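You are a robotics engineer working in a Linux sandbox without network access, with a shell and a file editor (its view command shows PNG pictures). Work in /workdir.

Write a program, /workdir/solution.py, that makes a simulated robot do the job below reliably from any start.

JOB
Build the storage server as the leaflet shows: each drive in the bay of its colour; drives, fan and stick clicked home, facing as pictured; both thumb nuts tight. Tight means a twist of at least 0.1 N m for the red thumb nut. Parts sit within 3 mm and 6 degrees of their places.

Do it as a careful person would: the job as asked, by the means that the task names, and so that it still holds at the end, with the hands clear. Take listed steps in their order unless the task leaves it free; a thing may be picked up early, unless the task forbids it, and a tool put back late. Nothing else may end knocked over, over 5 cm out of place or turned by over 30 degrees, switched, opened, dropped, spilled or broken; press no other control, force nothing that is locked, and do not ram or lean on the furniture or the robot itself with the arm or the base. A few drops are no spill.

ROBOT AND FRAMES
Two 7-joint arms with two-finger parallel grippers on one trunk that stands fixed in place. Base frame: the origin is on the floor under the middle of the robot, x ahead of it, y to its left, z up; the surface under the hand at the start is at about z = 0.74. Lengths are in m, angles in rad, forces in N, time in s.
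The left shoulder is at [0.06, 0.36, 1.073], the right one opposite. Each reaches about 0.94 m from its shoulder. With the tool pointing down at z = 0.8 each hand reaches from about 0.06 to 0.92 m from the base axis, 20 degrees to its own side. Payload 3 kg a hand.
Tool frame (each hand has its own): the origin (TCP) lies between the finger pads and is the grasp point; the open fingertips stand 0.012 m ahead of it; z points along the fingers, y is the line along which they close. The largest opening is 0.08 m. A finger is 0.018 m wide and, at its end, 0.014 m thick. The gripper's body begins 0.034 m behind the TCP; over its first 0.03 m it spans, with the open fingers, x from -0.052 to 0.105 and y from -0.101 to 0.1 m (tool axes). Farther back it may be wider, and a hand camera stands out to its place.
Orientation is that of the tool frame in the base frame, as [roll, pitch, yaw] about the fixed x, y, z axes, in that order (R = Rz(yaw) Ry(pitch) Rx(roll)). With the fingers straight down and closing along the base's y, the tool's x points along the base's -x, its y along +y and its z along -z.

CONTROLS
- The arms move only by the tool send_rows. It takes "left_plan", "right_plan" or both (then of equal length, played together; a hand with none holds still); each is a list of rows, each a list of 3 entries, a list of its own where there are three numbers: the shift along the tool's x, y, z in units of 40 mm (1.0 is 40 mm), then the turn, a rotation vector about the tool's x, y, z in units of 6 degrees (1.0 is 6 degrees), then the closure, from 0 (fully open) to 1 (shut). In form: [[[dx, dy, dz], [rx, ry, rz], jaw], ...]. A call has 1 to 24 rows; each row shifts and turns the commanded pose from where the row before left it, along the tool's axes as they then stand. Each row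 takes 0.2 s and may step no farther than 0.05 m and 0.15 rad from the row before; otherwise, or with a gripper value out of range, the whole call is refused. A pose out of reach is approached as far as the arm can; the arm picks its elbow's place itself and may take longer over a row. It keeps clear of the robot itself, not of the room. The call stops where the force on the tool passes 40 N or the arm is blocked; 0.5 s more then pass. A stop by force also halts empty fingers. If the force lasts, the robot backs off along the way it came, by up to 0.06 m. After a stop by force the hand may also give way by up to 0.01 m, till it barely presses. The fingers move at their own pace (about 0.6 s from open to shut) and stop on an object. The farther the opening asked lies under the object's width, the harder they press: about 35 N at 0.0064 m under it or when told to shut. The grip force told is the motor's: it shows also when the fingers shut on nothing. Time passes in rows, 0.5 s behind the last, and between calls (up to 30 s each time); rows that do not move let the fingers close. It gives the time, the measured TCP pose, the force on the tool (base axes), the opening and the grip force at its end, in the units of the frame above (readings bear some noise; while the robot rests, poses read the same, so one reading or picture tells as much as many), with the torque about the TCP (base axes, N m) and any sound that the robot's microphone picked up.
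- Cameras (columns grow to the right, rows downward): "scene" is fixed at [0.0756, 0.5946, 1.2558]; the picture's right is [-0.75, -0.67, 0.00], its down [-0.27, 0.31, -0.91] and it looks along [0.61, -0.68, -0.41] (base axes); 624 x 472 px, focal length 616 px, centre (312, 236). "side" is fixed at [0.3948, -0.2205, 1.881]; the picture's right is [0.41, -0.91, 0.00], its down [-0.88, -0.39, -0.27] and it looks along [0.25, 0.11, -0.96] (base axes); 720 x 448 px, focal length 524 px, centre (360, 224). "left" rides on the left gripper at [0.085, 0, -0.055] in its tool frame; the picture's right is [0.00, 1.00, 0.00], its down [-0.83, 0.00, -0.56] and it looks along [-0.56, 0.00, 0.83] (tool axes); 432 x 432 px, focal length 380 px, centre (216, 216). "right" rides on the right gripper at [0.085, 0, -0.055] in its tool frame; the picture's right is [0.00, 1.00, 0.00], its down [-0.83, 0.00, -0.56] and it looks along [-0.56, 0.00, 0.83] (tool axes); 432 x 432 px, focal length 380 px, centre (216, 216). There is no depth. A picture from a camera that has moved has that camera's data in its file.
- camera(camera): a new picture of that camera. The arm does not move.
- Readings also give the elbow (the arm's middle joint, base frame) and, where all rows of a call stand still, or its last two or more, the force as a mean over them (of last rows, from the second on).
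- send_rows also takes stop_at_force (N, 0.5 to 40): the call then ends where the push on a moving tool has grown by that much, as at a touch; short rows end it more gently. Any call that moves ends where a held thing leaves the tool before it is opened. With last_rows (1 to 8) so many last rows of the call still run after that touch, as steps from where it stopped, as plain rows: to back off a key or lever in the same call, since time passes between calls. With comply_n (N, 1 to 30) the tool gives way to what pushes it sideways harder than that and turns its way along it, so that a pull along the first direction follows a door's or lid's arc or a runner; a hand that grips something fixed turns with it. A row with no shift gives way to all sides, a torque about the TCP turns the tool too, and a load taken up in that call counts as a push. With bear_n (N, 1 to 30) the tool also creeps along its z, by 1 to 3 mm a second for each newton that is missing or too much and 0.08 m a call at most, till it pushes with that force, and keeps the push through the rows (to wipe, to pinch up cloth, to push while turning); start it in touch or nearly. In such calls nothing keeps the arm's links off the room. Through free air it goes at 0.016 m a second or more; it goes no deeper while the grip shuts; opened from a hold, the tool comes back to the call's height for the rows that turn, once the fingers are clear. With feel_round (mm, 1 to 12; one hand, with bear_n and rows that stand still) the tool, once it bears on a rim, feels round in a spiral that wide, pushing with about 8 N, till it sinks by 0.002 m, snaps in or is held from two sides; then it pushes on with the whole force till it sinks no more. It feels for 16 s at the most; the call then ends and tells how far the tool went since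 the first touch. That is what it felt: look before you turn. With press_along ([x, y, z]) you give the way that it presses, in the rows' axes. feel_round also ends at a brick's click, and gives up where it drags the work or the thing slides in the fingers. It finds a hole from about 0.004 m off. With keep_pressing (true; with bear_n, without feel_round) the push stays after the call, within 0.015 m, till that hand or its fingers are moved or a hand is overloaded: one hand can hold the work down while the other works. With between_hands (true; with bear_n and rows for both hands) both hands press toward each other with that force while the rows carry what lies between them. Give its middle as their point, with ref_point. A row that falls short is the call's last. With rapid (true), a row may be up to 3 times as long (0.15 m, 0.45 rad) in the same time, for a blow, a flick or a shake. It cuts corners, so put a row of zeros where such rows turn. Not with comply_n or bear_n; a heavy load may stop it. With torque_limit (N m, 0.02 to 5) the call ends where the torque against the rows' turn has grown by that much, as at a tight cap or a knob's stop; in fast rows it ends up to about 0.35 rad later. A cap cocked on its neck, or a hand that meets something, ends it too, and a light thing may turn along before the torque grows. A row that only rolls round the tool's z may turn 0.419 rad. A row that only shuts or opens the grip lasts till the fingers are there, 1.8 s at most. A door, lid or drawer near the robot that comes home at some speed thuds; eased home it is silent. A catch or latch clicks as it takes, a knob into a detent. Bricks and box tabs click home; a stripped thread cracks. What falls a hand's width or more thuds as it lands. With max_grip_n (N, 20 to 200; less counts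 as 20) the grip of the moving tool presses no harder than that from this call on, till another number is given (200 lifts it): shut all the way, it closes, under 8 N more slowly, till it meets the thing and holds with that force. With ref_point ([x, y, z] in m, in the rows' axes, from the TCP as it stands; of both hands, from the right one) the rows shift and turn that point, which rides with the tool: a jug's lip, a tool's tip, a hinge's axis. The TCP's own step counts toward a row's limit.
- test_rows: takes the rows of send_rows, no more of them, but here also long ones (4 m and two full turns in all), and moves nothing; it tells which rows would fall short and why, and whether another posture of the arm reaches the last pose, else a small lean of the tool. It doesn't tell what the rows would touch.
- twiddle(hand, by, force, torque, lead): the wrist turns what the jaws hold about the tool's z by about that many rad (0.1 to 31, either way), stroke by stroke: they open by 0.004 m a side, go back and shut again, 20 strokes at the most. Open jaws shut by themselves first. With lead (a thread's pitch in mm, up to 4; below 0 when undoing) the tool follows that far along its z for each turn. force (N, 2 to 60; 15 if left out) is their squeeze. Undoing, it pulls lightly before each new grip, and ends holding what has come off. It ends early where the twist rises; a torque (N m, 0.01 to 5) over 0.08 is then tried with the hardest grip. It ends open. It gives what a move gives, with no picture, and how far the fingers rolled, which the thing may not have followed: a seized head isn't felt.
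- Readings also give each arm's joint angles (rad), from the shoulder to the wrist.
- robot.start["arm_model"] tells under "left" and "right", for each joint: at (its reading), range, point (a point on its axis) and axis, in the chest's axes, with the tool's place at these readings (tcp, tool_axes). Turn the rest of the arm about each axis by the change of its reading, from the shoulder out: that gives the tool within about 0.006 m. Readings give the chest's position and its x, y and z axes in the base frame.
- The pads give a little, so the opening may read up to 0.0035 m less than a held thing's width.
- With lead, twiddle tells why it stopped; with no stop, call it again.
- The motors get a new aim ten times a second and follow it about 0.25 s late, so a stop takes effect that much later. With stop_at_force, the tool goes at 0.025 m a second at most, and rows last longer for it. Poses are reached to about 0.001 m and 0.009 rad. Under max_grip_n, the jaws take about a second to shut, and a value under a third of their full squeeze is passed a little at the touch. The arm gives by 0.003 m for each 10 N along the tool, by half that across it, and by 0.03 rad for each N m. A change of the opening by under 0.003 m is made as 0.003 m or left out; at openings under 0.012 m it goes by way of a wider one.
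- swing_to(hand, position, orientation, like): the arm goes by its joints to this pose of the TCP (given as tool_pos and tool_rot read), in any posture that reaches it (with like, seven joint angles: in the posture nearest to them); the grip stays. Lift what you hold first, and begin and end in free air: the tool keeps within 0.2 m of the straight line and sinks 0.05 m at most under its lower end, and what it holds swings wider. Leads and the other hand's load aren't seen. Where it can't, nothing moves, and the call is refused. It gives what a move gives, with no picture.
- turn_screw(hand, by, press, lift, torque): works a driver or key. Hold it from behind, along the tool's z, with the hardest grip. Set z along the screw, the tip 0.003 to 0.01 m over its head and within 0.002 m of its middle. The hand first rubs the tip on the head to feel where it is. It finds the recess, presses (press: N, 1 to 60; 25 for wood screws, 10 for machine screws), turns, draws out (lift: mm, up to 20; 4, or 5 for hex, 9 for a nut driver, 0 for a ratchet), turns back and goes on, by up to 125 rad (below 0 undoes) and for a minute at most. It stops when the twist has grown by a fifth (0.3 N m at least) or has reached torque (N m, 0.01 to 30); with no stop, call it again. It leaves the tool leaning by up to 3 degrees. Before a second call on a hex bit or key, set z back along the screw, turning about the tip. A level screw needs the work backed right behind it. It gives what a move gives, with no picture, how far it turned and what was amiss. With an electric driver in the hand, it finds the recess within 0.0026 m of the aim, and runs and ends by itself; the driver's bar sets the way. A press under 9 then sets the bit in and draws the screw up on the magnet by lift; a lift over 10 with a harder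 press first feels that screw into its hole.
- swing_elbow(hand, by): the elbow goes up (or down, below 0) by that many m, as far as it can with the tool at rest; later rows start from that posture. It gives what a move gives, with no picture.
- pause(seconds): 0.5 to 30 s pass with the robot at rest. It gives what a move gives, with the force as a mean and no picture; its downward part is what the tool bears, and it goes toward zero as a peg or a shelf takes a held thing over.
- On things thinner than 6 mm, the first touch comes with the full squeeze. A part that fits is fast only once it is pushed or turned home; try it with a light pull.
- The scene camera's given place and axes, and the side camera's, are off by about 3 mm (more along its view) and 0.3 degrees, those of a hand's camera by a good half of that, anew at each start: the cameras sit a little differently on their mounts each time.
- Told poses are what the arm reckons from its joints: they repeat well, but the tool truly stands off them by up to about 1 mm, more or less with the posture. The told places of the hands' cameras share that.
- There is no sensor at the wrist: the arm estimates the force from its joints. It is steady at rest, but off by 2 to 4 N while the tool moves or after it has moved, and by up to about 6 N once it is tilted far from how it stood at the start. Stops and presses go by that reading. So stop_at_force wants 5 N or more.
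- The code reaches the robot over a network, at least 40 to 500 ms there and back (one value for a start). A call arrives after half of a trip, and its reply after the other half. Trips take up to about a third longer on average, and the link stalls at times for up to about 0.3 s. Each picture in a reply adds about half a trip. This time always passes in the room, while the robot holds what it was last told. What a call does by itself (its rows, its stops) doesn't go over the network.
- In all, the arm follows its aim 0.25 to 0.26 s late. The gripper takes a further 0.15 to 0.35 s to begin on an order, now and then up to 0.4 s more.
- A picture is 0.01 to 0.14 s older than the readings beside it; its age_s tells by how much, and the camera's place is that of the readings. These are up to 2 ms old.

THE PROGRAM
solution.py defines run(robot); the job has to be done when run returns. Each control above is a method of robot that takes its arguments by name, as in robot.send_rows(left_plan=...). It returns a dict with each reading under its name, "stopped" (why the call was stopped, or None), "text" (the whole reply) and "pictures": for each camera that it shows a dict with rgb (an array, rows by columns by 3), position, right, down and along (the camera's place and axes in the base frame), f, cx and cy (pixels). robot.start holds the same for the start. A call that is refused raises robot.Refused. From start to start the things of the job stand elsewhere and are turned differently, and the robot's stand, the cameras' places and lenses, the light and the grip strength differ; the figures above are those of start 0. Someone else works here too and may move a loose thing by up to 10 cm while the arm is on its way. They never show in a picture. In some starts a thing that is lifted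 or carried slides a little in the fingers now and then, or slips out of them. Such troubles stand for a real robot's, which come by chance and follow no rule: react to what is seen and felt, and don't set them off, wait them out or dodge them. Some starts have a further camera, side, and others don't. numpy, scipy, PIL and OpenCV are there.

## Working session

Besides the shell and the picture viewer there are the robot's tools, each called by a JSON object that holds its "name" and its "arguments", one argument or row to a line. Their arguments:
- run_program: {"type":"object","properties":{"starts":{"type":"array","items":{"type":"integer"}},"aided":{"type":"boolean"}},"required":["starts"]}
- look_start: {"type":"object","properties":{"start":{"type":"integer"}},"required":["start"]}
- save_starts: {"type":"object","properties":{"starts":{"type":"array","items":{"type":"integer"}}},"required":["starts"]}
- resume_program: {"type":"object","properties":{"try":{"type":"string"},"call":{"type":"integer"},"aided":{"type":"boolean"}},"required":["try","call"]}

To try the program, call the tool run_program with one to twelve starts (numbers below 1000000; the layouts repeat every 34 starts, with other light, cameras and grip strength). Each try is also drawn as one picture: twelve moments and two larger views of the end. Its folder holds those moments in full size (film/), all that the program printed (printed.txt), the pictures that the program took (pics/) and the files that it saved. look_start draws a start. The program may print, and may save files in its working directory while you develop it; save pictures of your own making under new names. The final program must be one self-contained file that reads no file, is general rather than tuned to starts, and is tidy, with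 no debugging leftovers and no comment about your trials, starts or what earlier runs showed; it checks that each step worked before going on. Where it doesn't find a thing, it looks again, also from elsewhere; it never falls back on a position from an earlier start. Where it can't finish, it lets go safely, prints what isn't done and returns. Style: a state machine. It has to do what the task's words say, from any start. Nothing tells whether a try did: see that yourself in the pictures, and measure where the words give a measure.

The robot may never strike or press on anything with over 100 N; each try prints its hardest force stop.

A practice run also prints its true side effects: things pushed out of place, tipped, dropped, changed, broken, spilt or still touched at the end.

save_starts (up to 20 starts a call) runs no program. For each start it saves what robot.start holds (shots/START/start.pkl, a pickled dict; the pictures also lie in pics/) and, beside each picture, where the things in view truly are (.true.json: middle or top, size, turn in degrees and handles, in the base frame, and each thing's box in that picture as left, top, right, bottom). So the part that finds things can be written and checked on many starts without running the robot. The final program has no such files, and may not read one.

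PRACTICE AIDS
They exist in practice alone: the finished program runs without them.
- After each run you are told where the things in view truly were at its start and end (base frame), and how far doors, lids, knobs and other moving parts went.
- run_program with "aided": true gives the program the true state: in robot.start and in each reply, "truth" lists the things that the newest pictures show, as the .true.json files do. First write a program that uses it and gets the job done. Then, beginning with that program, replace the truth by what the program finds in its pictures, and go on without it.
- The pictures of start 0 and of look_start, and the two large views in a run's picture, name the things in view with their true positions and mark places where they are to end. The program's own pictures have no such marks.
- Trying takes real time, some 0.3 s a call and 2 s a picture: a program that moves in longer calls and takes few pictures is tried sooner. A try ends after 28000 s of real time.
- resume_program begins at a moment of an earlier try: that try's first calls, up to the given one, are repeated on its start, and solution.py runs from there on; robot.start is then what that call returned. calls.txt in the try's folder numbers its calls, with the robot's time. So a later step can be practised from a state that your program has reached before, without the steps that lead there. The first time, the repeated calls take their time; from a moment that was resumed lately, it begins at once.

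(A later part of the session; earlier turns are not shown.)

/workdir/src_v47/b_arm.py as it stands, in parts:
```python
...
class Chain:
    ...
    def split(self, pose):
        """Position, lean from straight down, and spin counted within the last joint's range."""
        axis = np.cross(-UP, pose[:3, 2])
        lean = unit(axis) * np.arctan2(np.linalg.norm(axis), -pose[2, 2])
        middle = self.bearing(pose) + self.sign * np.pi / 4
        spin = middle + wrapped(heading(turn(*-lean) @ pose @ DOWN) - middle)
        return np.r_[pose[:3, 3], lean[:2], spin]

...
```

```bash
cd /workdir; cat src/d_shapes.py src/e_world.py
```

```text
# ---------------------------------------------------------------- the things

def finger_shape(opening):
    """The edges of both fingers that the hand's own camera sees."""
    lines = [((9, 1.5, 9.2), (9, 14, 9.2)), ((9, 9.3, -6.1), (9, 9.3, 9.2)), ((9, 14.35, -6.1), (9, 14.35, 9.2)),
             ((9, 0, -6.1), (9, 9, -6.1)), ((9, 8.2, -6.1), (-8.4, 8.2, -6.1)), ((-8.4, 0, -6.1), (-8.4, 8, -6.1)),
             ((9, -0.1, -6.1), (9, -0.1, 0.5)), ((9, -0.1, -6.1), (2.5, -0.1, -6.1)),
             ((-8.4, -0.1, -6.1), (-2.5, -0.1, -6.1)), ((9, 16.2, -7), (10, 22.6, -18))]
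    shape = Shape()
    for ends, sign in itertools.product(lines, (-1, 1)):
        shape.line(*(np.add(ends, [0, opening / 2 / MM, 0]) * [1, sign, 1]), (0.7, 0, -0.7), "any")
    return shape


DECK = 28
BAYS = {"blue": 48, "green": 16, "yellow": -16, "red": -48}
GROOVE_Y, FAN_X, FILTER_X, POST_X, PORT = 53, 87, -85, 117, (85, -79)
POST_TOP, STUD_TOP, LID_THICKNESS = 131.8, 144, 4.4
CHASSIS_BASE = Boxes.spanning([(-129, 129), (-93, 65), (0, DECK)])
SERVER = Boxes.spanning([[(-129, 129), (-58, 58), (0, 150)], [(-45, 45), (-8, 8), (150, 161)]])


def chassis_shape():
    shape = Shape("green")
    shape.box((-130, 130), (-94.2, 65.9), (0, DECK), "light", trim=9)
    for colour, x in BAYS.items():
        shape.pocket(x, 0, (11.1, 38.6), (DECK, 62), 3.3, colour, colour)
    for sign in (-1, 1):
        shape.pocket(0, sign * GROOVE_Y, (103.4, 4.8), (DECK, 44), 2.2, "dark", "dark")
        shape.cylinder(sign * POST_X, 0, (DECK, POST_TOP), 5.4, "light")
        shape.cylinder(sign * POST_X, 0, (POST_TOP, STUD_TOP), 2.4, "light")
    shape.pocket(FAN_X, 0, (15.9, 43.5), (DECK, 44), 3, "dark", "any")
    shape.pocket(FILTER_X, 0, (6.3, 43.5), (DECK, 46), 2.6, "dark", "dark")
    shape.pocket(*PORT, (9.4, 5.65), (DECK, 37), 3.1, "any", "any")
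    return shape


def drive_shape(colour):
    """The body with its connector, its tape, its label and its board."""
    shape = Shape(colour, 0.7 * DEG)
    shape.box((-7.5, 7.5), (-35, 35), (10, 100), "light")
    shape.spots = shape.spots[(shape.spots[:, 3] > -0.5) | (shape.spots[:, 2] > 52 * MM)]
    shape.box((-5.8, 5.8), (-34.5, 34.5), (0, 10), "any")
    shape.box((-7.7, 7.7), (-35.2, -5.3), (86, 100.2), colour)
    shape.face([(0, 7.7), (-29, 29), (31, 82)], 0, 1, "any")
    shape.line((7.7, -29, 72), (7.7, 29, 72), X, colour)
    shape.add_spots(np.linspace((7.7, -26, 77), (7.7, 26, 77), 6), X, colour)
    shape.face([(-7.7, 0), (-30, 30), (11, 50)], 0, -1, "any")
    return shape


def fan_shape():
    shape = Shape("dark", 3 * DEG)
    shape.box((-12.5, 12.5), (-40, 40), (0, 80), "dark")
    shape.spots = shape.spots[shape.spots[:, 3] < 0.5]
    shape.add_spots(np.array([(12.5, y * a, 40 + z * b) for y, z in ((38, 29), (29, 38), (31, 31))
                              for a, b in itertools.product((-1, 1), repeat=2)]), (1, 0, 0), "dark")
    shape.disc((12.8, 0, 40), 13.9, "light", axis=0)
    shape.disc((-12.8, 0, 40), 13.9, "dark", axis=0, sign=-1)
    for x, y, z in itertools.product((-1, 1), repeat=3):
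        shape.disc((12.8 * x, 35.6 * y, 40 + 35.6 * z), 3, "any", axis=0, sign=x)
    return shape


def blade_match(pose, views, others):
    """How well the fan's seven blades stand as they should in this pose. They alone tell which edge is its top."""
    radius, angle = (grid.ravel() for grid in np.meshgrid(np.arange(18, 36) * MM, np.arange(84) * 2 * np.pi / 84))
    points = place(pose, np.c_[np.full(len(angle), 6 * MM), radius * np.cos(angle), 0.04 + radius * np.sin(angle)])
    match = 0.0
    for view in views:
        seen = view.shows(points, pose[:3, 0], others)
        if unit(view.eye - points.mean(0)) @ pose[:3, 0] > 0.7 and seen.mean() > 0.6:
            light = np.log(sample(view.root, view.project(points[seen])[0]).mean(1))
            match += (light - light.mean()) @ np.cos(7 * angle[seen] - 45 * DEG)
    return match


def filter_shape():
    shape = Shape("orange", 1 * DEG)
    shape.box((-3, 3), (-40, 40), (0, 96), "orange")
    shape.spots = shape.spots[np.abs(shape.spots[:, 3]) < 0.5]
    for sign in (-1, 1):
        shape.face([(-3, 3), (-33.7, 33.7), (7, 79)], 0, sign, "dark")
        shape.add_spots(np.array([(3 * sign, y, 88) for y in (-30, -10, 10, 30)]), (sign, 0, 0), "orange")
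    return shape


def panel_shape():
    shape = Shape(lean=1.2 * DEG)
    shape.box((-100, 100), (-1.5, 1.5), (0, 102), "any", clear=True)
    return shape


def lid_shape(shape, z=0):
    """Adds the lid, with its handle, holes and vents, to a shape at this height."""
    top = z + LID_THICKNESS
    shape.box((-128.6, 128.6), (-58, 58), (z, top), "grey")
    shape.box((-45.4, 45.4), (-8.1, 8.1), (top + 12, top + 24), "light", bevel=1.7)
    for sign in (-1, 1):
        shape.box(sorted((33 * sign, 45.4 * sign)), (-8.1, 8.1), (top, top + 12), "light")
        shape.disc((POST_X * sign, 0, top), 2.8, "any")
        for y in (24, 32, 40, 48):
            shape.face([(-80, 80), (sign * y - 1.5, sign * y + 1.5), (z, top + 0.1)], 2, 1, "any")
    return shape


def server_shape():
    """The chassis under its lid. Glare on the panels hides what is between them."""
    shape = lid_shape(chassis_shape(), POST_TOP)
    shape.block([(-100, 100), (-GROOVE_Y, GROOVE_Y), (DECK, 130)])
    return shape


def nut_shape():
    shape = Shape("red")
    shape.cylinder(0, 0, (0, 13.2), 8.58, "red")
    shape.block(((-7, 7), (-7, 7), (13.2, 15)), None)
    shape.disc((0, 0, 15), 7.15, "red")
    shape.disc((0, 0, 0), 2.6, "any", sign=-1)
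    for angle in np.arange(0, 360, 30) * DEG:
        outward = np.array([np.cos(angle), np.sin(angle), 0])
        shape.add_spots(8.8 * outward + np.outer([3, 10.5], UP), outward, "red")
    return shape


def hole_match(pose, views, others):
    """How well a nut's ends look as they should in this pose: the open one dark in its middle, the capped one plain."""
    circle = np.array([[np.cos(angle), np.sin(angle), 0] for angle in np.arange(8) * np.pi / 4])
    match = 0.0
    for view, (z, sign) in itertools.product(views, ((0, -1), (15, 1))):
        points, normal = place(pose, (np.r_[circle, 5 * circle] + z * UP) * MM), sign * pose[:3, 2]
        if unit(view.eye - points[0]) @ normal > 0.3 and view.shows(points, normal, others).all():
            light = sample(view.root, view.project(points)[0])[:, 0]
            match += sign * (light[:8].min() / np.median(light[8:]) - 0.9)
    return match


def stick_shape():
    shape = Shape("purple", 1.5 * DEG)
    shape.box((-6.15, 6.15), (-1.9, 1.9), (0, 12), "dull")
    shape.spots = shape.spots[:0]
    shape.box((-9.24, 9.24), (-4.62, 4.62), (11.8, 42), "purple", bevel=2.07)
    return shape


PANEL_SLOTS = (-24.4, 24.4)


def rack_shape():
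    shape = Shape()
    shape.box((-100, 95), (-50, 171), (0, 4), "light")
    for x in (-70.5, -23.5, 23.5, 70.5):
        shape.pocket(x, 0, (11.1, 38.6), (4, 24), 2.8, "any", "any")
    shape.pocket(-10.5, 115, (6.5, 43.5), (4, 22), 2.8, "any", "any")
    shape.pocket(54.5, 115, (15.9, 43.5), (4, 16), 2.8, "any", "any")
    shape.pocket(-70.5, 100, (9.4, 5.65), (4, 12), 2.8, "any", "any")
    return shape


def panel_rack_shape():
    shape = Shape()
    shape.box((-120.3, 120.3), (-50, 50), (0, 3), "light")
    for y in PANEL_SLOTS:
        shape.pocket(0, y, (103.8, 4.9), (3, 20), 3.2, "any", "any")
    return shape


def leaflet_shape():
    """The leaning face, with its bottom edge along x, and the room behind it."""
    shape = Shape()
    depth, height = 170, 265
    normal = unit(np.array([0, -height, depth]))
    shape.quad([(-210, 0, 3), (210, 0, 3), (210, depth, height), (-210, depth, height)], normal, "beige")
    shape.add_spots(np.linspace((-200, 8, 17), (200, 8, 17), 20), UP, "beige")
    lean = turn(x=-np.arctan2(depth, height))
    shape.solid = shape.opaque = Boxes.spanning([(-210, 210), (0.5, 120), (-60, np.hypot(depth, height))]).at(lean)
    return shape


BENCH_HALF_WIDTH, BENCH_DEPTH = 520, 600


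def bench_shape():
    """The top, with its near edge along x."""
    shape = Shape()
    shape.face([(-BENCH_HALF_WIDTH, BENCH_HALF_WIDTH), (0, BENCH_DEPTH), (0, 0)], 2, 1, "any")
    shape.edges, shape.spots = shape.edges[shape.edges[:, 1] < 0.4], shape.spots[shape.spots[:, 1] < 0.25]
    shape.solid = Boxes.spanning([(-BENCH_HALF_WIDTH, BENCH_HALF_WIDTH), (0, BENCH_DEPTH), (-60, 0)])
    return shape


BEYOND_BENCH = Boxes.spanning([[(-1500, 1500), (-900, 3), (-1, 8)], [(BENCH_HALF_WIDTH, 1500), (-900, 900), (-1, 30)],
                               [(-1500, -BENCH_HALF_WIDTH), (-900, 900), (-1, 30)]])


# ---------------------------------------------------------------- how the things lie and are held

def loose(width):
    """The least opening that frees a thing of this width."""
    return min(max(width + 4 * MM, 13 * MM), FULL_OPENING)


class Grip:
    """The tool's pose in a thing's frame, with the width between the jaws.

    To reach farther the hand may come rolled; the thing then swings into line as it is lifted.
    To get into a corner it may come and go along its fingers."""

    def __init__(self, pose, width, cost=0.0, roll=0.0, along_fingers=False):
        self.pose, self.width, self.cost, self.roll, self.along_fingers = pose, width, cost, roll, along_fingers
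        self.approach = pose @ turn(x=roll)
        self.snug = width > FULL_OPENING - MM
        self.straight = pose[2, 2] < -np.cos(4 * DEG)
        self.release = loose(width + 0.03 * abs(roll)) if width else 0.0

    def way_out(self, pose):
        """The way up from a thing in this pose: along the fingers, or the steepest one along the gripped faces."""
        _, closing, fingers = (pose @ self.pose)[:3, :3].T
        return -fingers if self.along_fingers else unit(UP - closing[2] * closing)


def pinches(points, closing, approach, width, tilts, cost=0.0, rolls=(0,)):
    """Grips at points in mm. They close along one direction and come along another, tilted about the first."""
    grips = []
    for point, tilt, roll, sign in itertools.product(points, tilts, rolls, (1, -1)):
        y = sign * np.array(closing, float)
        z = place(turn(*np.multiply(closing, tilt * DEG)), approach)
        grips.append(Grip(frame(np.multiply(point, MM), np.transpose([np.cross(y, z), y, z])), width * MM, cost + abs(tilt) / 40, roll * DEG))
    return grips


def rim_pinches(closing, half, heights, inset, width):
    """Grips on the faces of an upright plate, all round its rim."""
    along, (low, high) = np.cross(UP, closing), heights
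    sides = [(side * along, [side * (half - inset) * along + z * UP for z in np.linspace(low + 10, high - 10, 4)]) for side in (1, -1)]
    ends = [(way, [side * (half - 10) * along + z * UP for side in (-1, 0, 1)]) for way, z in ((UP, high - inset), (-UP, low + inset))]
    return [grip for outward, points in sides + ends for grip in pinches(points, closing, -outward, width, TILTS, 1)]


def flat_pinches(width, thickness, heights, tilts=(0, 15, -15, 30, -30)):
    """Grips across a plate that lies on either face, with the fingertips just over what it lies on."""
    return [grip for side, z, tilt in itertools.product((1, -1), heights, tilts)
            for grip in pinches([(side * (0.9 - thickness / 2 + 12 * np.cos(tilt * DEG) + 9.3 * abs(np.sin(tilt * DEG))), 0, z)], Y, -side * X, width, [tilt])]


def lying(shape, up):
    """The pose at the base's axis in which the thing rests on the bench with this direction of its own upward."""
    side = np.cross(up, UP)
    tipped = turn(*(side * np.pi / 2 if side.any() else [np.pi * (up[2] < 0), 0, 0]))
    corners = shape.solid.at(tipped).corners().reshape(-1, 3)
    middle = (corners.min(0) + corners.max(0)) / 2
    return shift(-middle[0], -middle[1], BENCH_Z - corners[:, 2].min()) @ tipped


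PLATE = 4 * MM
FACING = -90 * DEG
HALF_TURN = [np.eye(4), turn(z=np.pi)]
ANY_TURN = [turn(z=k * 15 * DEG) for k in range(24)]
FAN_TURNS = [shift(z=0.04) @ turn(x=k * np.pi / 2) @ shift(z=-0.04) for k in range(4)]
NUT_FLIP = shift(z=0.015) @ turn(x=np.pi)
TILTS = (0, 15, -15, 30, -30, 45, -45)


class Thing:
    """A thing on the bench. Its pose is kept relative to its carrier: a hand, the chassis or nothing.

    Its rescues are further grips, for when it has fallen. A small thing has a poise, which tells how it tips when let go."""

    def __init__(self, name, shape, rests=(), yaws=(), alike=(np.eye(4),), grips=(), rescues=(), turns=(np.eye(4),), presses=(),
                 sure=0.6, stands=True, poise=None):
        self.name, self.shape, self.yaws, self.alike = name, shape, yaws, alike
        self.presses, self.sure, self.stands, self.poise = presses, sure, stands, poise
        self.rests = [lying(shape, up) for up in rests]
        self.upright = lying(shape, UP)
        self.grips, self.rescues = ([Grip(spin @ grip.pose, grip.width, grip.cost, grip.roll) for grip in group if self.takes(grip) for spin in turns]
                                    for group in (grips, rescues))
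        if poise:
            self.rescues = [Grip(grip.pose, grip.width, grip.cost + 0.5, along_fingers=True) for grip in self.grips + self.rescues]
        self.carrier, self.local, self.play = None, turn(z=FACING), np.zeros(3)
        self.origin = self.seat = None
        self.lost, self.fallen, self.searches = True, False, 0

    def takes(self, grip):
        """Whether the hand is clear of the thing itself in this grip."""
        solid = self.shape.solid.at(inverse(grip.approach))
        return PALM.gap(solid) > 3 * MM and finger_boxes(max(grip.release, grip.width + 4 * MM)).gap(solid) > MM

    @property
    def pose(self):
        return self.local if self.carrier is None else self.carrier.pose @ self.local

    @property
    def solid(self):
        return self.shape.solid.at(self.pose)

    def put(self, pose, carrier=None):
        self.carrier, self.lost = carrier, False
        self.local = pose if carrier is None else inverse(carrier.pose) @ pose


def make_fixtures():
    quarters = FACING + np.arange(4) * np.pi / 2
    return [Thing("bench", bench_shape(), yaws=FACING + np.arange(-6, 6.1, 0.5) * DEG),
            Thing("leaflet", leaflet_shape(), yaws=FACING + np.arange(-25, 26) * DEG, sure=0.4),
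            Thing("rack", rack_shape(), yaws=quarters, sure=0.55),
            Thing("panel rack", panel_rack_shape(), yaws=quarters[:2], alike=HALF_TURN)]


def make_chassis():
    bays = [grip for x in BAYS.values() for z, tilts in ((58, [0]), (60, TILTS[1:3]), (61, TILTS[3:5]))
            for grip in pinches([(x, 0, z)], Y, -UP, 77.2, tilts, abs(x) / 60)]
    chassis = Thing("chassis", chassis_shape(), [UP], grips=bays, sure=0.55)
    chassis.grips += pinches([(FAN_X + 14.4, y, 45) for y in (-28, 28)], X, -UP, 3, TILTS[1:5])
    return chassis


def make_drive(colour):
    across = flat_pinches(70, 15, (22, 40, 62, 86), TILTS) + pinches([(0, 0, 22)], Y, UP, 70, TILTS, 1)
    return Thing(f"{colour} drive", drive_shape(colour), [UP, X, -X, Y, -Y], sure=0.52,
                 grips=pinches([(0, 0, 86)], Y, -UP, 70, TILTS), rescues=across + rim_pinches(X, 35, (10, 100), 8, 15),
                 presses=pinches([(0, 0, 112)], Y, -UP, 0, TILTS[:5]))


def make_fan():
    edges = [grip for side in (1, -1) for x, tilts in ((10.5, [0]), (12, TILTS[1:3]), (14, TILTS[3:5]))
             for z in (40, 31, 49)[:3 if any(tilts) else 1] for grip in pinches([(side * x, 0, z)], Y, -side * X, 80, tilts, abs(z - 40) / 20)]
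    deep = pinches([(0, 0, 68)], X, -UP, 25, TILTS[:3]) + pinches([(0, 0, 74)], X, -UP, 25, [0], 0.5)
    shallow = [grip for y in (26, -26) for z, tilts in ((84, [0]), (86, TILTS[1:3])) for grip in pinches([(0, y, z)], X, -UP, 25, tilts, 0.3)]
    corners = [grip for side in (1, -1) for grip in pinches([(0, side * 38, 78)], X, -UP, 25, (-side * 27, -side * 36, -side * 45), 1.5)]
    return Thing("fan", fan_shape(), [X, UP, -X], alike=FAN_TURNS, sure=0.65,
                 grips=edges + deep + shallow + corners, turns=FAN_TURNS,
                 presses=pinches([(0, 0, 92)], Y, -UP, 0, [0]) + pinches([(0, 0, 95)], X, -UP, 0, TILTS[1:5]))


def make_filter():
    return Thing("dust filter", filter_shape(), [UP, X], alike=HALF_TURN, sure=0.45, stands=False,
                 grips=pinches([(0, 24, 90), (0, -24, 90)], X, -UP, 6, TILTS),
                 rescues=flat_pinches(80, 6, (20, 40)) + rim_pinches(X, 40, (0, 96), 3, 6),
                 presses=pinches([(0, 0, 108)], X, -UP, 0, [0]) + pinches([(0, 0, 108)], Y, -UP, 0, [0]))


def make_panel():
    return Thing("side panel", panel_shape(), [Y], alike=HALF_TURN, sure=0.3, stands=False,
                 grips=pinches([(72, 0, 94.3), (-72, 0, 94.3)], Y, -UP, 3, TILTS[:5]),
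                 presses=pinches([(0, 0, 114)], Y, -UP, 0, [0]))


def make_lid():
    tilts = (*TILTS[:5], 38, -38)
    return Thing("lid", lid_shape(Shape("grey")), [UP], yaws=np.arange(0, 180, 3) * DEG, alike=HALF_TURN, sure=0.55,
                 grips=pinches([(0, 0, 22)], Y, -UP, 16, tilts) + pinches([(22, 0, 22), (-22, 0, 22)], Y, -UP, 16, tilts, 1)
                 + pinches([(x, 0, 26) for x in (-22, 0, 22)], Y, -UP, 16, tilts, 3, rolls=(14, -14)))


def make_nut():
    upright = [grip for z, tilt in ((13.5, 0), (15.7, 15), (16.2, 23), (16.7, 30), (16.7, 36))
               for grip in pinches([(0, 0, z)], Y, -UP, 17.6, {tilt, -tilt})]
    slanted = [grip for side in (1, -1) for z, tilts in ((15.7, (45, 63)), (7.5, [90]), (-0.7, (135, 153)))
               for grip in pinches([(side * 7.6, 0, z)], Y, -UP, 17.6, np.multiply(side, tilts), 1.5)]
    by_its_ends = [grip for side in (1, -1) for grip in pinches([(side * 7.5, 0, 7.5)], UP, -side * X, 15, [0], 3)]
    return Thing("thumb nut", nut_shape(), [UP, X, -UP], alike=ANY_TURN, sure=0.65, poise=nut_poise,
                 grips=upright + slanted, rescues=by_its_ends + pinches([(0, 0, -0.7)], Y, UP, 17.6, TILTS[:3], 5), turns=ANY_TURN[:12])


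def nut_poise(pose):
    """Let go in this pose, a nut tips upright (1), onto its side (0), onto its cap (-1) or any way (-2)."""
    up = pose[2, 2]
    return up if up > 0.85 or abs(up) < 0.4 or up < -0.95 else -2


def make_stick():
    flat = [grip for side in (1, -1) for grip in pinches([(0, side * 11.6, 35)], X, -UP, 18, (-side * 45, -side * 50), 1)]
    quarter, endwise = turn(z=np.pi / 2), shift(z=0.021) @ turn(x=np.pi / 2)
    lying_grips = [(quarter, 18, 9, 27), (np.eye(4), 9, 18, 27), (quarter @ endwise, 42, 9, 0), (endwise, 42, 18, 0)]
    return Thing("boot stick", stick_shape(), [UP, Y, X], alike=HALF_TURN, sure=0.25, stands=False, poise=stick_poise,
                 grips=pinches([(0, 0, 35)], X, -UP, 18, (0, 15, -15, 33, -33, 45, -45)) + flat,
                 rescues=[Grip(way @ grip.pose, grip.width, grip.cost) for way, width, thickness, z in lying_grips
                          for grip in flat_pinches(width, thickness, [z], (0, 15, -15, 25, -25, 45, -45))],
                 presses=pinches([(0, 1, 57)], X, -UP, 0, [33]) + pinches([(0, -1, 57)], X, -UP, 0, [-33]))


def stick_poise(pose):
    """Let go in this pose, the stick tips flat (1), stays on its edge (0) or goes any way (-2)."""
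    flat = abs(pose[2, 1])
    return flat if abs(pose[2, 2]) < 0.2 and not 0.2 < flat < 0.7 else -2


# ---------------------------------------------------------------- what is known of the bench

FAIR_SHARE = 0.2


class World:
    """Both arms and all things, kept up to date from the hands' cameras."""

    def __init__(self, link):
        self.link = link
        self.arms = [Arm(link, side) for side in SIDES]
        self.bench, self.leaflet, self.rack, self.panel_rack = self.fixtures = make_fixtures()
        self.chassis, self.fan, self.filter, self.lid, self.stick = make_chassis(), make_fan(), make_filter(), make_lid(), make_stick()
        self.drives = [make_drive(colour) for colour in BAYS]
        self.panels, self.nuts = [make_panel(), make_panel()], [make_nut(), make_nut()]
        self.things = [self.bench, self.leaflet, self.chassis, self.lid, self.panel_rack, *self.drives, self.filter, self.stick,
                       self.rack, *self.panels, self.fan, *self.nuts]
        self.before_nuts = [*self.drives, self.fan, self.filter, *self.panels, self.lid]
        self.parts = [*self.before_nuts, *self.nuts, self.stick]

    def other(self, arm):
        return self.arms[arm is self.arms[0]]

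    def load(self, arm):
        return next((thing for thing in self.things if thing.carrier is arm), None)

    def known(self, without):
        return [thing for thing in self.things if not thing.lost and thing not in without]

    def solids(self, *without):
        return Boxes.joined(thing.solid for thing in self.known(without))

    def opaques(self, *without):
        beyond = [] if self.bench.lost or self.bench in without else [BEYOND_BENCH.at(self.bench.pose)]
        return Boxes.joined(beyond + [thing.shape.opaque.at(thing.pose) for thing in self.known(without)])

    def merge_lid(self):
        """From now on the lid, which hides most of the chassis, is seen as a part of it."""
        self.chassis.shape, self.lid.shape.opaque = server_shape(), Boxes()

    def picture(self, arm):
        picture = self.link.call("camera", camera=arm.side)["pictures"][arm.side]
        arm.exact = camera_pose(picture) @ inverse(CAMERA)
        if arm.camera_offset is None:
            fingers = View(picture, CAMERA, Boxes())
            found, _ = fit(finger_shape(arm.gap), np.eye(4), [fingers], Boxes(), CAMERA, [1.5 * MM, 1.5 * MM, 3 * MM] + [0.01 * DEG] * 3)
            arm.camera_offset = shift(*-found[:3, 3])
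        blockers = Boxes.joined([finger_boxes(arm.gap).grown(MM).at(arm.pose), self.other(arm).body()])
        return View(picture, arm.pose @ arm.camera_offset @ CAMERA, blockers)

    def guesses(self, thing, views, depths):
        """Groups of poses at which to look for the thing. The first is where it is expected; one that slipped may be back or home."""
        home = [self.chassis.pose @ thing.seat] if thing.lost and thing.seat is not None else []
        yield [] if thing.origin is None else [self.supported(thing, thing.origin), *home]
        taken = Boxes.joined([self.solids(thing, *self.fixtures).grown(4 * MM), self.opaques(thing, self.rack, self.panel_rack)])

        def vacant(poses):
            return [pose for pose in poses if taken.clear_of(thing.shape.middle(pose))]

        if thing in self.panels and not self.panel_rack.lost:
            yield vacant(self.panel_slots())
        levels = [0] + [top - BENCH_Z for _, top in self.plates(thing) if thing.fallen and top > BENCH_Z + 0.01]
        for level, rest in itertools.product(levels, thing.rests if thing.shape.colour != "any" else ()):
            poses = colour_guesses(thing.shape, raised(rest, level), views, taken, depths)
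            poses = vacant(self.supported(thing, pose) for pose in poses if abs(self.footing(thing, pose)) < 7 * MM)
            for spin in ANY_TURN[::2] if thing in self.nuts and abs(rest[2, 2]) < 0.5 else ANY_TURN[:1]:
                yield [thing.shape.middle(pose) @ spin @ inverse(thing.shape.middle(pose)) @ pose for pose in poses]
        if len(thing.yaws):
            yield vacant(outline_guesses(thing.shape, thing.yaws, views, depths))

    def panel_slots(self):
        return [self.panel_rack.pose @ shift(0, y * MM, PLATE) for y in PANEL_SLOTS]

    def plates(self, thing):
        """The flat parts on which this thing could lie, each with the height of its top."""
        bases = [base for base in self.known([thing]) if base in (self.rack, self.panel_rack, self.chassis, self.lid)]
        plates = [base.solid.part(0) for base in bases if thing not in (*self.fixtures, self.chassis)]
        return [(plate, plate.centre[0, 2] + plate.half[0, 2]) for plate in plates]

    def footing(self, thing, pose):
        """How far the thing has to rise to rest on the bench or on the plates under it."""
        corners = thing.shape.solid.at(pose).corners().reshape(-1, 3)
        feet = corners + (corners.mean(0) - corners) * [0.3, 0.3, 0]
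        floor = np.full(len(feet), BENCH_Z + PLATE * (self.rack.lost and thing in (*self.drives, self.filter, self.stick)))
        for plate, top in self.plates(thing):
            over = (plate.distance(feet * [1, 1, 0] + plate.centre * UP) == 0) & (feet[:, 2] > top - 7 * MM)
            floor = np.maximum(floor, top * over)
        return (floor - feet[:, 2]).max()

    def supported(self, thing, pose, views=()):
        """The pose, set on what is under it if it is nearly there: along the line of sight, or else upright."""
        if thing is self.bench:
            return shift(*pose[:2, 3], BENCH_Z) @ turn(z=heading(pose))
        rise = self.footing(thing, pose)
        way = unit(views[0].eye - thing.shape.middle(pose)[:3, 3]) if len(views) == 1 else UP
        return shift(*rise * way / max(way[2], 0.5)) @ pose if abs(rise) < 7 * MM and (square(pose) or not thing.fallen or thing in self.nuts) else pose

    def locate(self, thing, views):
        """Finds the thing in the pictures, where it was or anywhere else. Returns whether it did.

        The first good match counts, or the best of all for a nut or a thing that has fallen. After vain searches a fair one will do."""
        if thing in self.panels and not thing.lost and self.chassis.solid.gap(thing.solid) < 0:
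            return True
        thing.origin = thing.origin if thing.lost else thing.pose
        others = self.opaques(thing)
        depths = [view.open_depth(others) for view in views]
        twins = Boxes.joined(twin.solid for twin in self.known([thing]) if twin.name == thing.name)
        pose, fair, mark = None, None, thing.sure * (1 - 0.07 * min(thing.searches, 3) * thing.lost)
        for rank, guesses in enumerate(self.guesses(thing, views, depths)):
            found, merit = best_fit(thing.shape, guesses, views, others, depths, rank == 0, thing.fallen)
            if rank == 0 and thing.searches and not thing.lost and merit > 0.66 * thing.sure:
                fair = found
            if merit > mark and twins.clear_of(thing.shape.middle(found)) and (pose is None or thing.fallen or apart(found, pose)[0] < 0.025):
                pose, mark = found, merit + 0.03 * (rank == 0)
            if pose is not None and not thing.fallen and thing not in self.nuts:
                break
        if thing in self.parts and len(views) > (1 if thing.fallen else 4) and (pose is None or thing.fallen and not thing.poise):
            guesses = tumbled_guesses(thing.shape, views, depths, [(other.shape, other.pose) for other in self.known([thing])], others)
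            found, merit = best_fit(thing.shape, guesses, views, others, depths, False, True)
            if merit > mark + 0.02 and Boxes.joined([twins, others]).clear_of(thing.shape.middle(found)):
                pose, thing.fallen = found, True
        pose = fair if pose is None else pose
        if pose is None:
            thing.lost, thing.searches = True, thing.searches + 1
            return False
        if thing is not self.chassis:
            pose = self.supported(thing, pose, views)
        if thing in self.panels and not self.panel_rack.lost:
            self.refine(self.panel_rack, views)
            pose = next((slot for slot in self.panel_slots() if apart(slot, pose)[0] < 0.025), pose)
        if thing is self.fan and abs(pose[2, 0]) < 0.5:
            ends = [pose @ spin for spin in HALF_TURN]
            pose = max(ends, key=lambda end: likeness(thing.shape, end, views, depths) + 0.08 * end[:3, 0] @ thing.pose[:3, 0])
        if thing in self.nuts:
            ends = sorted((pose, pose @ NUT_FLIP), key=lambda end: end[:3, 2] @ thing.pose[:3, 2] < -0.5)
            pose = max(ends, key=lambda end: hole_match(end, views, others))
            pose = pose @ turn(z=heading(inverse(pose) @ thing.pose))
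        likes = sorted((pose @ spin for spin in thing.alike), key=lambda like: apart(like, thing.pose)[1])
        thing.put(max(likes, key=lambda like: blade_match(like, views, others)) if thing is self.fan else likes[0])
        return True

    def refine(self, thing, views, distance=1.5 * MM):
        """Corrects a resting thing's pose by a little. Returns the share of its edges that were found."""
        shape = thing.shape
        pose, share = fit(shape, self.supported(thing, thing.pose), views, self.opaques(thing), shape.middle(thing.pose), shape.doubt(distance))
        if share > FAIR_SHARE:
            thing.put(pose if thing is self.chassis else self.supported(thing, pose, views))
        return share

    def gauge(self, thing, views):
        """Measures how a thing sits in the hand, as it was gripped or slid. Returns the share of its edges that were found."""
        arm, others = thing.carrier, self.opaques(thing)
        if thing in self.panels or all(others.hit(view.eye, thing.pose[None, :3, 3] - view.eye)[0] < 1 for view in views):
            return 0.0
        plays = [thing.play, (6 * MM, 6 * MM, 8 * DEG)]
        firm, slid = (fit(thing.shape, thing.pose, views, others, arm.pose, [x, 0.3 * MM, z, 0.3 * DEG, swivel, 0.4 * DEG]) for x, z, swivel in plays)
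        pose, share = slid if slid[1] > max(firm[1] + 0.07, thing.sure) else firm
        thing.put(pose, arm)
        thing.play = np.minimum(thing.play, [0.3 * MM, 0.1 * MM, 0.3 * DEG])
        return share
```

```bash
cd /workdir; awk 'length>120 {print FILENAME":"FNR": "$0}' src/f_plan.py | cut -c5-; grep -n '"""' src/f_plan.py | cut -c1-170 | awk 'length<128'; sed -n 285,307p src/g_job.py
```

```text
f_plan.py:19:     return [pose for a, b in zip(corners, corners[1:]) if max(apart(a, b)) > 1e-4 for pose in arm.chain.between(a, b, 0.03)]
f_plan.py:50:     costs, before = dijkstra(csr_matrix((lengths * (tolls[i] + tolls[j]), (i, j))), indices=first, return_predecessors=True)
f_plan.py:76:         return min(Boxes.joined([riding.at(pose), links]).gap(obstacles) for pose, links in zip(poses, arm.chain.links(joints)))
f_plan.py:92:         """For each way that the tool is turned, the heights over a grid at which the hand and the thing, even if it slid, clear all else."""
f_plan.py:106:         """The way from over the start to over the goal on which a fall would do the least harm: low, in reach and far from the bench's edge."""
f_plan.py:115:         heights = np.array(list(self.clearances(thing, hold, xs, ys, map(chain.merge, np.linspace(turns[0], turns[-1], 2 * len(turns) - 1)))))
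f_plan.py:128:         heights = np.minimum(np.maximum.accumulate(np.r_[a[2], walk[:, 2]])[1:], np.maximum.accumulate(np.r_[b[2], walk[::-1, 2]])[:0:-1])
f_plan.py:147:             for hold, tool, up, wrist, strain in zip(own, tools, ups, wrists, strains.reshape(2, -1).max(0) + 4 * np.exp(-wrists / 0.012)):
f_plan.py:150:                     gap = Boxes.joined(hand.at(shift(*out * up)) for out in (0, 0.02, 0.045, 0.07, 0.1, 0.13)).gap(obstacles)
f_plan.py:152:                         usable.append(hold._replace(cost=hold.cost + strain + np.exp(-gap / (4 * MM)) + 3 * max(-tool[2, 0], 0)))
f_plan.py:160:         return self.holds(thing, thing.pose if pose is None else pose, self.every_hold(thing.grips + thing.rescues * thing.fallen), keep_out)
f_plan.py:167:         taking = Boxes.joined(taker.arm.hand(taker.grip.width + 12 * MM).at(b @ shift(z=-back)) for back in (0, 0.03, 0.06))
f_plan.py:174:         (joints_a, strain_a), (joints_b, strain_b) = (hold.arm.chain.solve([pose @ hold.grip.pose for pose in poses]) for hold in (giver, taker))
f_plan.py:183:         """Those holds that work at one of the goals, each with its goal. To tuck a thing in, the elbow needs some bend to spare."""
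f_plan.py:184:         holds = [hold for hold in holds if not hold.grip.snug and not hold.grip.roll and (not step or step.fits(hold.grip))]
f_plan.py:209:         """The best way to a goal, or else to a free place on the bench from which the thing can go on. None if there is none."""
f_plan.py:225:         stances = [[thing.upright], [thing.upright @ spin for spin in thing.alike if spin[2, 2] < 0.5]] if thing.stands else []
f_plan.py:233:                     there = self.handover(thing, starts, self.ends(thing, [pose], every)) if passed else self.direct(thing, starts, [pose])
f_plan.py:253:                 route = self.low_route(nut, carry.first, *(raised(end @ carry.first.grip.pose, LIFT) for end in (nut.pose, carry.goal)))
f_plan.py:262:         trials = [(start, turn(y=tilt * DEG) @ DOWN @ inverse(start.grip.pose)) for start in starts for tilt in (-27, -15, 0, 15, 27, 45, 51)]
f_plan.py:267:             pose = shift(*-thing.shape.middle(pose)[:2, 3], BENCH_Z - min(lowest(thing.shape.solid.at(pose)), lowest(hand) - MM)) @ pose
f_plan.py:269:                 carry = self.direct(thing, [start], [shift(*spot[:2]) @ turn(z=yaw * DEG) @ pose for yaw in range(0, 360, 30)])
f_plan.py:275:         """A snug grip can't let go by itself: the other hand takes the thing out of it with a deep grip, best from its top."""
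f_plan.py:281:         """A hold with the shut fingertips on the thing's top, and a free shift: the shortest to where it can be taken, else the most promising."""
f_plan.py:287:         tips = [Grip(top @ turn(z=yaw * DEG) @ turn(y=tilt * DEG) @ shift(-9 * MM * np.sign(tilt), 0, FINGERTIP) @ DOWN, 0, abs(tilt) / 40,
f_plan.py:293:         for distance, angle in itertools.product(np.arange(0.04, 0.25, 0.04), np.arange(0, 360, 30) * DEG) if tips else ():
f_plan.py:310:                 and not self.holds(nut, nut.pose, self.every_hold(nut.grips), server.grown(0.02), self.world.before_nuts)]
f_plan.py:325:         cramped = far + np.maximum(0.1 - place(inverse(world.bench.pose), spots)[:, 1], 0) + np.maximum(0.06 - keep_out.distance(spots) / 2, 0)
f_plan.py:334:         ends = np.sort([[pick(place(inverse(world.bench.pose), rack.solid.corners())[..., 0]) for pick in (np.min, np.max)]
f_plan.py:360:                 if thing.carrier is None and (crowded or gap < min(8 * MM, CHASSIS_BASE.at(poses[0]).gap(thing.solid) - 2 * MM)):
f_plan.py:379:             count = len(list(itertools.takewhile(lambda k: strain[k] < 1.6 and hand.at(tools[k]).gap(obstacles) > 4 * MM, range(len(tools)))))
f_plan.py:381:                 tries.append((-min(count, 8) if hold.grip.width < 0.01 else -count, hold.cost + strain[:count].max(), hold))
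f_plan.py:391:         return next((lift for lift in lifts if thing.shape.solid.at(raised(goal, lift)).gap(obstacles) > 4 * MM), lifts[-1])
13:    """The pose, lifted until the boxes that ride with it are above this height."""
18:    """Poses that lead the arm from corner to corner."""
23:    """The hold that a hand has on the thing."""
36:    """The heights of the boxes' tops (side 1) or undersides (side -1) over a grid on the floor."""
42:    """The cheapest walk from cell to cell through a stack of grids, as its cost and the points on it."""
58:    """Chooses hands, grips, places and paths that are in reach and touch nothing."""
65:        """Boxes round the hand and its load, in the tool frame."""
70:        """The least gap that the arm leaves on its way through these poses; below 0 if it can't go there."""
79:        """Poses that lead to the goal over the tops of the things, if there is a way."""
137:        """Those holds that work on the thing at this pose, coming from above, with their costs added."""
159:        """The holds by which the thing can be taken where it is, or at this pose."""
163:        """A pose of the thing in the air at which one hand can take it from the other, if there is one."""
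189:        """The cheapest carry from one of the givers to one of the ends by way of the other hand."""
201:        """The cheapest carry from one of these holds to one of the goals in the same grip."""
245:        """Carries a nut, low if it can, to a place from which it can be taken straight up when its turn comes."""
261:        """Sets a thing down in a free place, with the hand leaning so that it tips the best way, or else the least."""
308:        """The loose nuts that no hand could well reach past the finished server."""
313:        """Places on the bench with room round them, the near and roomy ones first."""
332:        """Where the chassis is worked on: facing the robot, at the bench's near edge, midway between the racks."""
339:        """Ways to slide the chassis to its stand, as poses."""
352:        """The way with the least in it: its poses, the loose things to move aside, and the room it sweeps."""
371:        """The hold that takes the chassis farthest along its way, and the poses that far."""
388:        """How far over the goal the thing is still clear of everything."""
            seat, loose_things = world.chassis.pose @ step.seat, [thing for thing in step.things if thing.carrier is None]
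            errands += [(thing, step) for thing in sorted(loose_things, key=lambda thing: apart(thing.pose, seat)[0])]
        return errands

    def arrange(self, thing, step):
        """Plans how the thing gets to the step's place or, with no step, out of the way. Returns the state that begins it, if any."""
        planner, arm = self.planner, thing.carrier
        self.thing, self.step = thing, step
        goals = []
        if step:
            spins = thing.alike if step.any_way or thing.fallen and thing is self.world.stick else thing.alike[:1]
            goals = [raised(self.world.chassis.pose @ step.seat @ spin, step.short) for spin in spins]

        def carry(starts):
            return planner.carry(thing, starts, goals, step, self.keep_out)

        self.plan = carry([held(thing)] if arm else planner.grasps(thing))
        if self.plan:
            return State.PICK if not arm else State.HAND_OVER if self.plan.second else State.CARRY
        if arm:
            return self.put_back(thing)
        self.plan = planner.haul(thing, carry)
        return self.plan and State.DRAG
```

```bash
cd /workdir; cat > wrap.py <<'EOF'
"""wrap.py [write]: rewraps lines over 120 columns at bracket-internal points; AST must stay equal"""
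import sys,glob,ast,io,tokenize
W=120
def candidates(src):
    """line -> list of (col, depth, kind, indent)"""
    toks=list(tokenize.generate_tokens(io.StringIO(src).readline)); stack=[]; out={}
    for p,t,n in zip([None]+toks,toks,toks[1:]):
        if t.type==tokenize.OP and t.string in ')]}': stack.pop()
        if stack and p.end[0]==t.start[0] and t.type not in (tokenize.NL,tokenize.NEWLINE):
            kind=None
            inlambda=stack[-1]['lam'] or stack[-1]['for']=='target'
            if t.string=='for': kind=0
            elif t.string=='if' and stack[-1]['for']: kind=0.5
            elif p.string==',' and not inlambda: kind=1
            elif t.string in('if','else'): kind=1.5
            elif t.string in('or','and'): kind=1.7
            elif t.type==tokenize.OP and t.string in('+','-','&') and t.start[1]>p.end[1] and n.start[1]>t.end[1]: kind=2
            elif t.type==tokenize.OP and t.string in('@','*','/') and t.start[1]>p.end[1] and n.start[1]>t.end[1]: kind=3
            if kind is not None: out.setdefault(t.start[0],[]).append((t.start[1],len(stack),kind,stack[-1]['col']))
        if stack and t.string=='for': stack[-1]['for']='target'
        if stack and t.string=='in' and stack[-1]['for']: stack[-1]['for']='iter'
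        if stack and t.string=='lambda': stack[-1]['lam']=True
        if stack and t.string==':': stack[-1]['lam']=False
        if t.type==tokenize.OP and t.string in '([{': stack.append({'col':t.end[1],'for':None,'lam':False})
    return out
for f in sorted(glob.glob('src/[a-y]_*.py')):
    src=old=open(f).read(); skip=set()
    while True:
        lines=src.split('\n'); c=candidates(src); done=True
        for i,l in enumerate(lines,1):
            if len(l)>W and l not in skip:
                ok=[x for x in c.get(i,[]) if len(l[:x[0]].rstrip())<=W and x[3]+len(l)-x[0]<=W and x[3]<=62 and x[1]<=2]
                first=min([x[1] for x in c.get(i,[])],default=0)
                if not ok: skip.add(l); continue
                col,depth,kind,ind=min(ok,key=lambda x:(x[1],x[2],abs(x[3]+len(l)-x[0]-x[0]) if x[2]>=1 else x[0]))
                lines[i-1:i]=[l[:col].rstrip(),' '*ind+l[col:]]
                if 'show' in sys.argv: print(f[4],i,'\n'+lines[i-1]+'\n'+lines[i])
                src='\n'.join(lines); done=False; break
        if done: break
    assert ast.dump(ast.parse(src))==ast.dump(ast.parse(old))
    if 'left' in sys.argv:
        for l in src.split('\n'):
            if len(l)>W: print(f[4],l)
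    if 'write' in sys.argv: open(f,'w').write(src)
EOF
python wrap.py left
```

```text
b         position, orientation, like = self.reading("tool_pos"), self.reading("tool_rot"), self.chain.solve([self.pose])[0][0]
c     """For each pixel a complex number that grows with an edge's contrast, up to 1, and turns twice as fast as the edge."""
c     weights = clear / (clear + 0.02 ** 2) * (0.2 + 0.8 * inside) * (here > before) * (here >= after) * view.frames(line[:, 1:-1], 1)
c     Faces seen at a glancing angle may glare and count little. Unless the thing is expected there, its first colour has to be in sight."""
c     """The picture's lines that are no edges of the known things, and its free depth without their patches of this colour."""
c         turns, places = Rotation.from_rotvec(0.3 * noise[:, :3]) * turns[leaders.repeat(brood)], places[leaders.repeat(brood)] + 0.08 * size * noise[:, 3:]
c         scores.append(sum(cv2.filter2D(np.float32(part(lines)), -1, np.float32(part(pattern)), borderType=cv2.BORDER_CONSTANT)
e             for grip in pinches([(side * (0.9 - thickness / 2 + 12 * np.cos(tilt * DEG) + 9.3 * abs(np.sin(tilt * DEG))), 0, z)], Y, -side * X, width, [tilt])]
e     Its rescues are further grips, for when it has fallen. A small thing has a poise, which tells how it tips when let go."""
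e         self.chassis, self.fan, self.filter, self.lid, self.stick = make_chassis(), make_fan(), make_filter(), make_lid(), make_stick()
e         """Groups of poses at which to look for the thing. The first is where it is expected; one that slipped may be back or home."""
e         return shift(*rise * way / max(way[2], 0.5)) @ pose if abs(rise) < 7 * MM and (square(pose) or not thing.fallen or thing in self.nuts) else pose
e         The first good match counts, or the best of all for a nut or a thing that has fallen. After vain searches a fair one will do."""
e             if merit > mark and twins.clear_of(thing.shape.middle(found)) and (pose is None or thing.fallen or apart(found, pose)[0] < 0.025):
e         """Measures how a thing sits in the hand, as it was gripped or slid. Returns the share of its edges that were found."""
f         """For each way that the tool is turned, the heights over a grid at which the hand and the thing, even if it slid, clear all else."""
f         """The way from over the start to over the goal on which a fall would do the least harm: low, in reach and far from the bench's edge."""
f         heights = np.array(list(self.clearances(thing, hold, xs, ys, map(chain.merge, np.linspace(turns[0], turns[-1], 2 * len(turns) - 1)))))
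f         """Those holds that work at one of the goals, each with its goal. To tuck a thing in, the elbow needs some bend to spare."""
f         """The best way to a goal, or else to a free place on the bench from which the thing can go on. None if there is none."""
f                     there = self.handover(thing, starts, self.ends(thing, [pose], every)) if passed else self.direct(thing, starts, [pose])
f         """A snug grip can't let go by itself: the other hand takes the thing out of it with a deep grip, best from its top."""
f         """A hold with the shut fingertips on the thing's top, and a free shift: the shortest to where it can be taken, else the most promising."""
f         ends = np.sort([[pick(place(inverse(world.bench.pose), rack.solid.corners())[..., 0]) for pick in (np.min, np.max)]
f                 if thing.carrier is None and (crowded or gap < min(8 * MM, CHASSIS_BASE.at(poses[0]).gap(thing.solid) - 2 * MM)):
f             count = len(list(itertools.takewhile(lambda k: strain[k] < 1.6 and hand.at(tools[k]).gap(obstacles) > 4 * MM, range(len(tools)))))
g         self.things, self.seat, self.fastening, self.any_way = things, shift(*np.multiply(position, MM)), fastening, any_way
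g     return shift(x, y, BENCH_Z + 0.56) @ turn(z=yaw * DEG) @ turn(y=-lean * DEG) @ frame(rotation=[[0, -1, 0], [-1, 0, 0], [0, 0, -1]]) @ inverse(CAMERA)
g         """Carries the thing close over the others until the tool is over the goal, if there is such a way. Returns whether it did."""
g         """Draws a hand back along its fingers until it is clear of what the other one holds, slowly while it may rub."""
g         """Lowers a long thing into its slot. One corner goes in first and finds the slot's end, then the rest swings down.
g         """Tries for the opening at points round the goal, lifting in between, for rubbing would tip the thing. Returns the last aim."""
g         """Gets ready to press on a thing in the chassis. Returns the arm and its pose in touch with the seated thing."""
g         """The things that may be moved now, each with its step: nuts out of the server's way, any drive, or the next on the leaflet."""
g             seat, loose_things = world.chassis.pose @ step.seat, [thing for thing in step.things if thing.carrier is None]
g         """Plans how the thing gets to the step's place or, with no step, out of the way. Returns the state that begins it, if any."""
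g         """Takes the thing and tries it with a light pull. One that holds fast in its place has clicked or is on its thread.
g         in_place = step and step.fastening in (State.PRESS, State.SCREW) and apart(thing.pose, self.world.chassis.pose @ step.seat)[0] < 6 * MM
g         """Brings the thing just over its goal and measures both. Panels, whose tilt in the fingers can't be seen, go high."""
g         seat, planned, entry = inverse(chassis.pose) @ goal, goal @ inverse(thing.local), self.planner.entry(thing, goal)
g         """Stands a panel, which may have slid in the fingers unseen, on the deck beside its groove and takes it anew."""
g         """The step is done if the thing was felt to go home and isn't seen elsewhere. Else it is pressed again, or counts as loose."""
```

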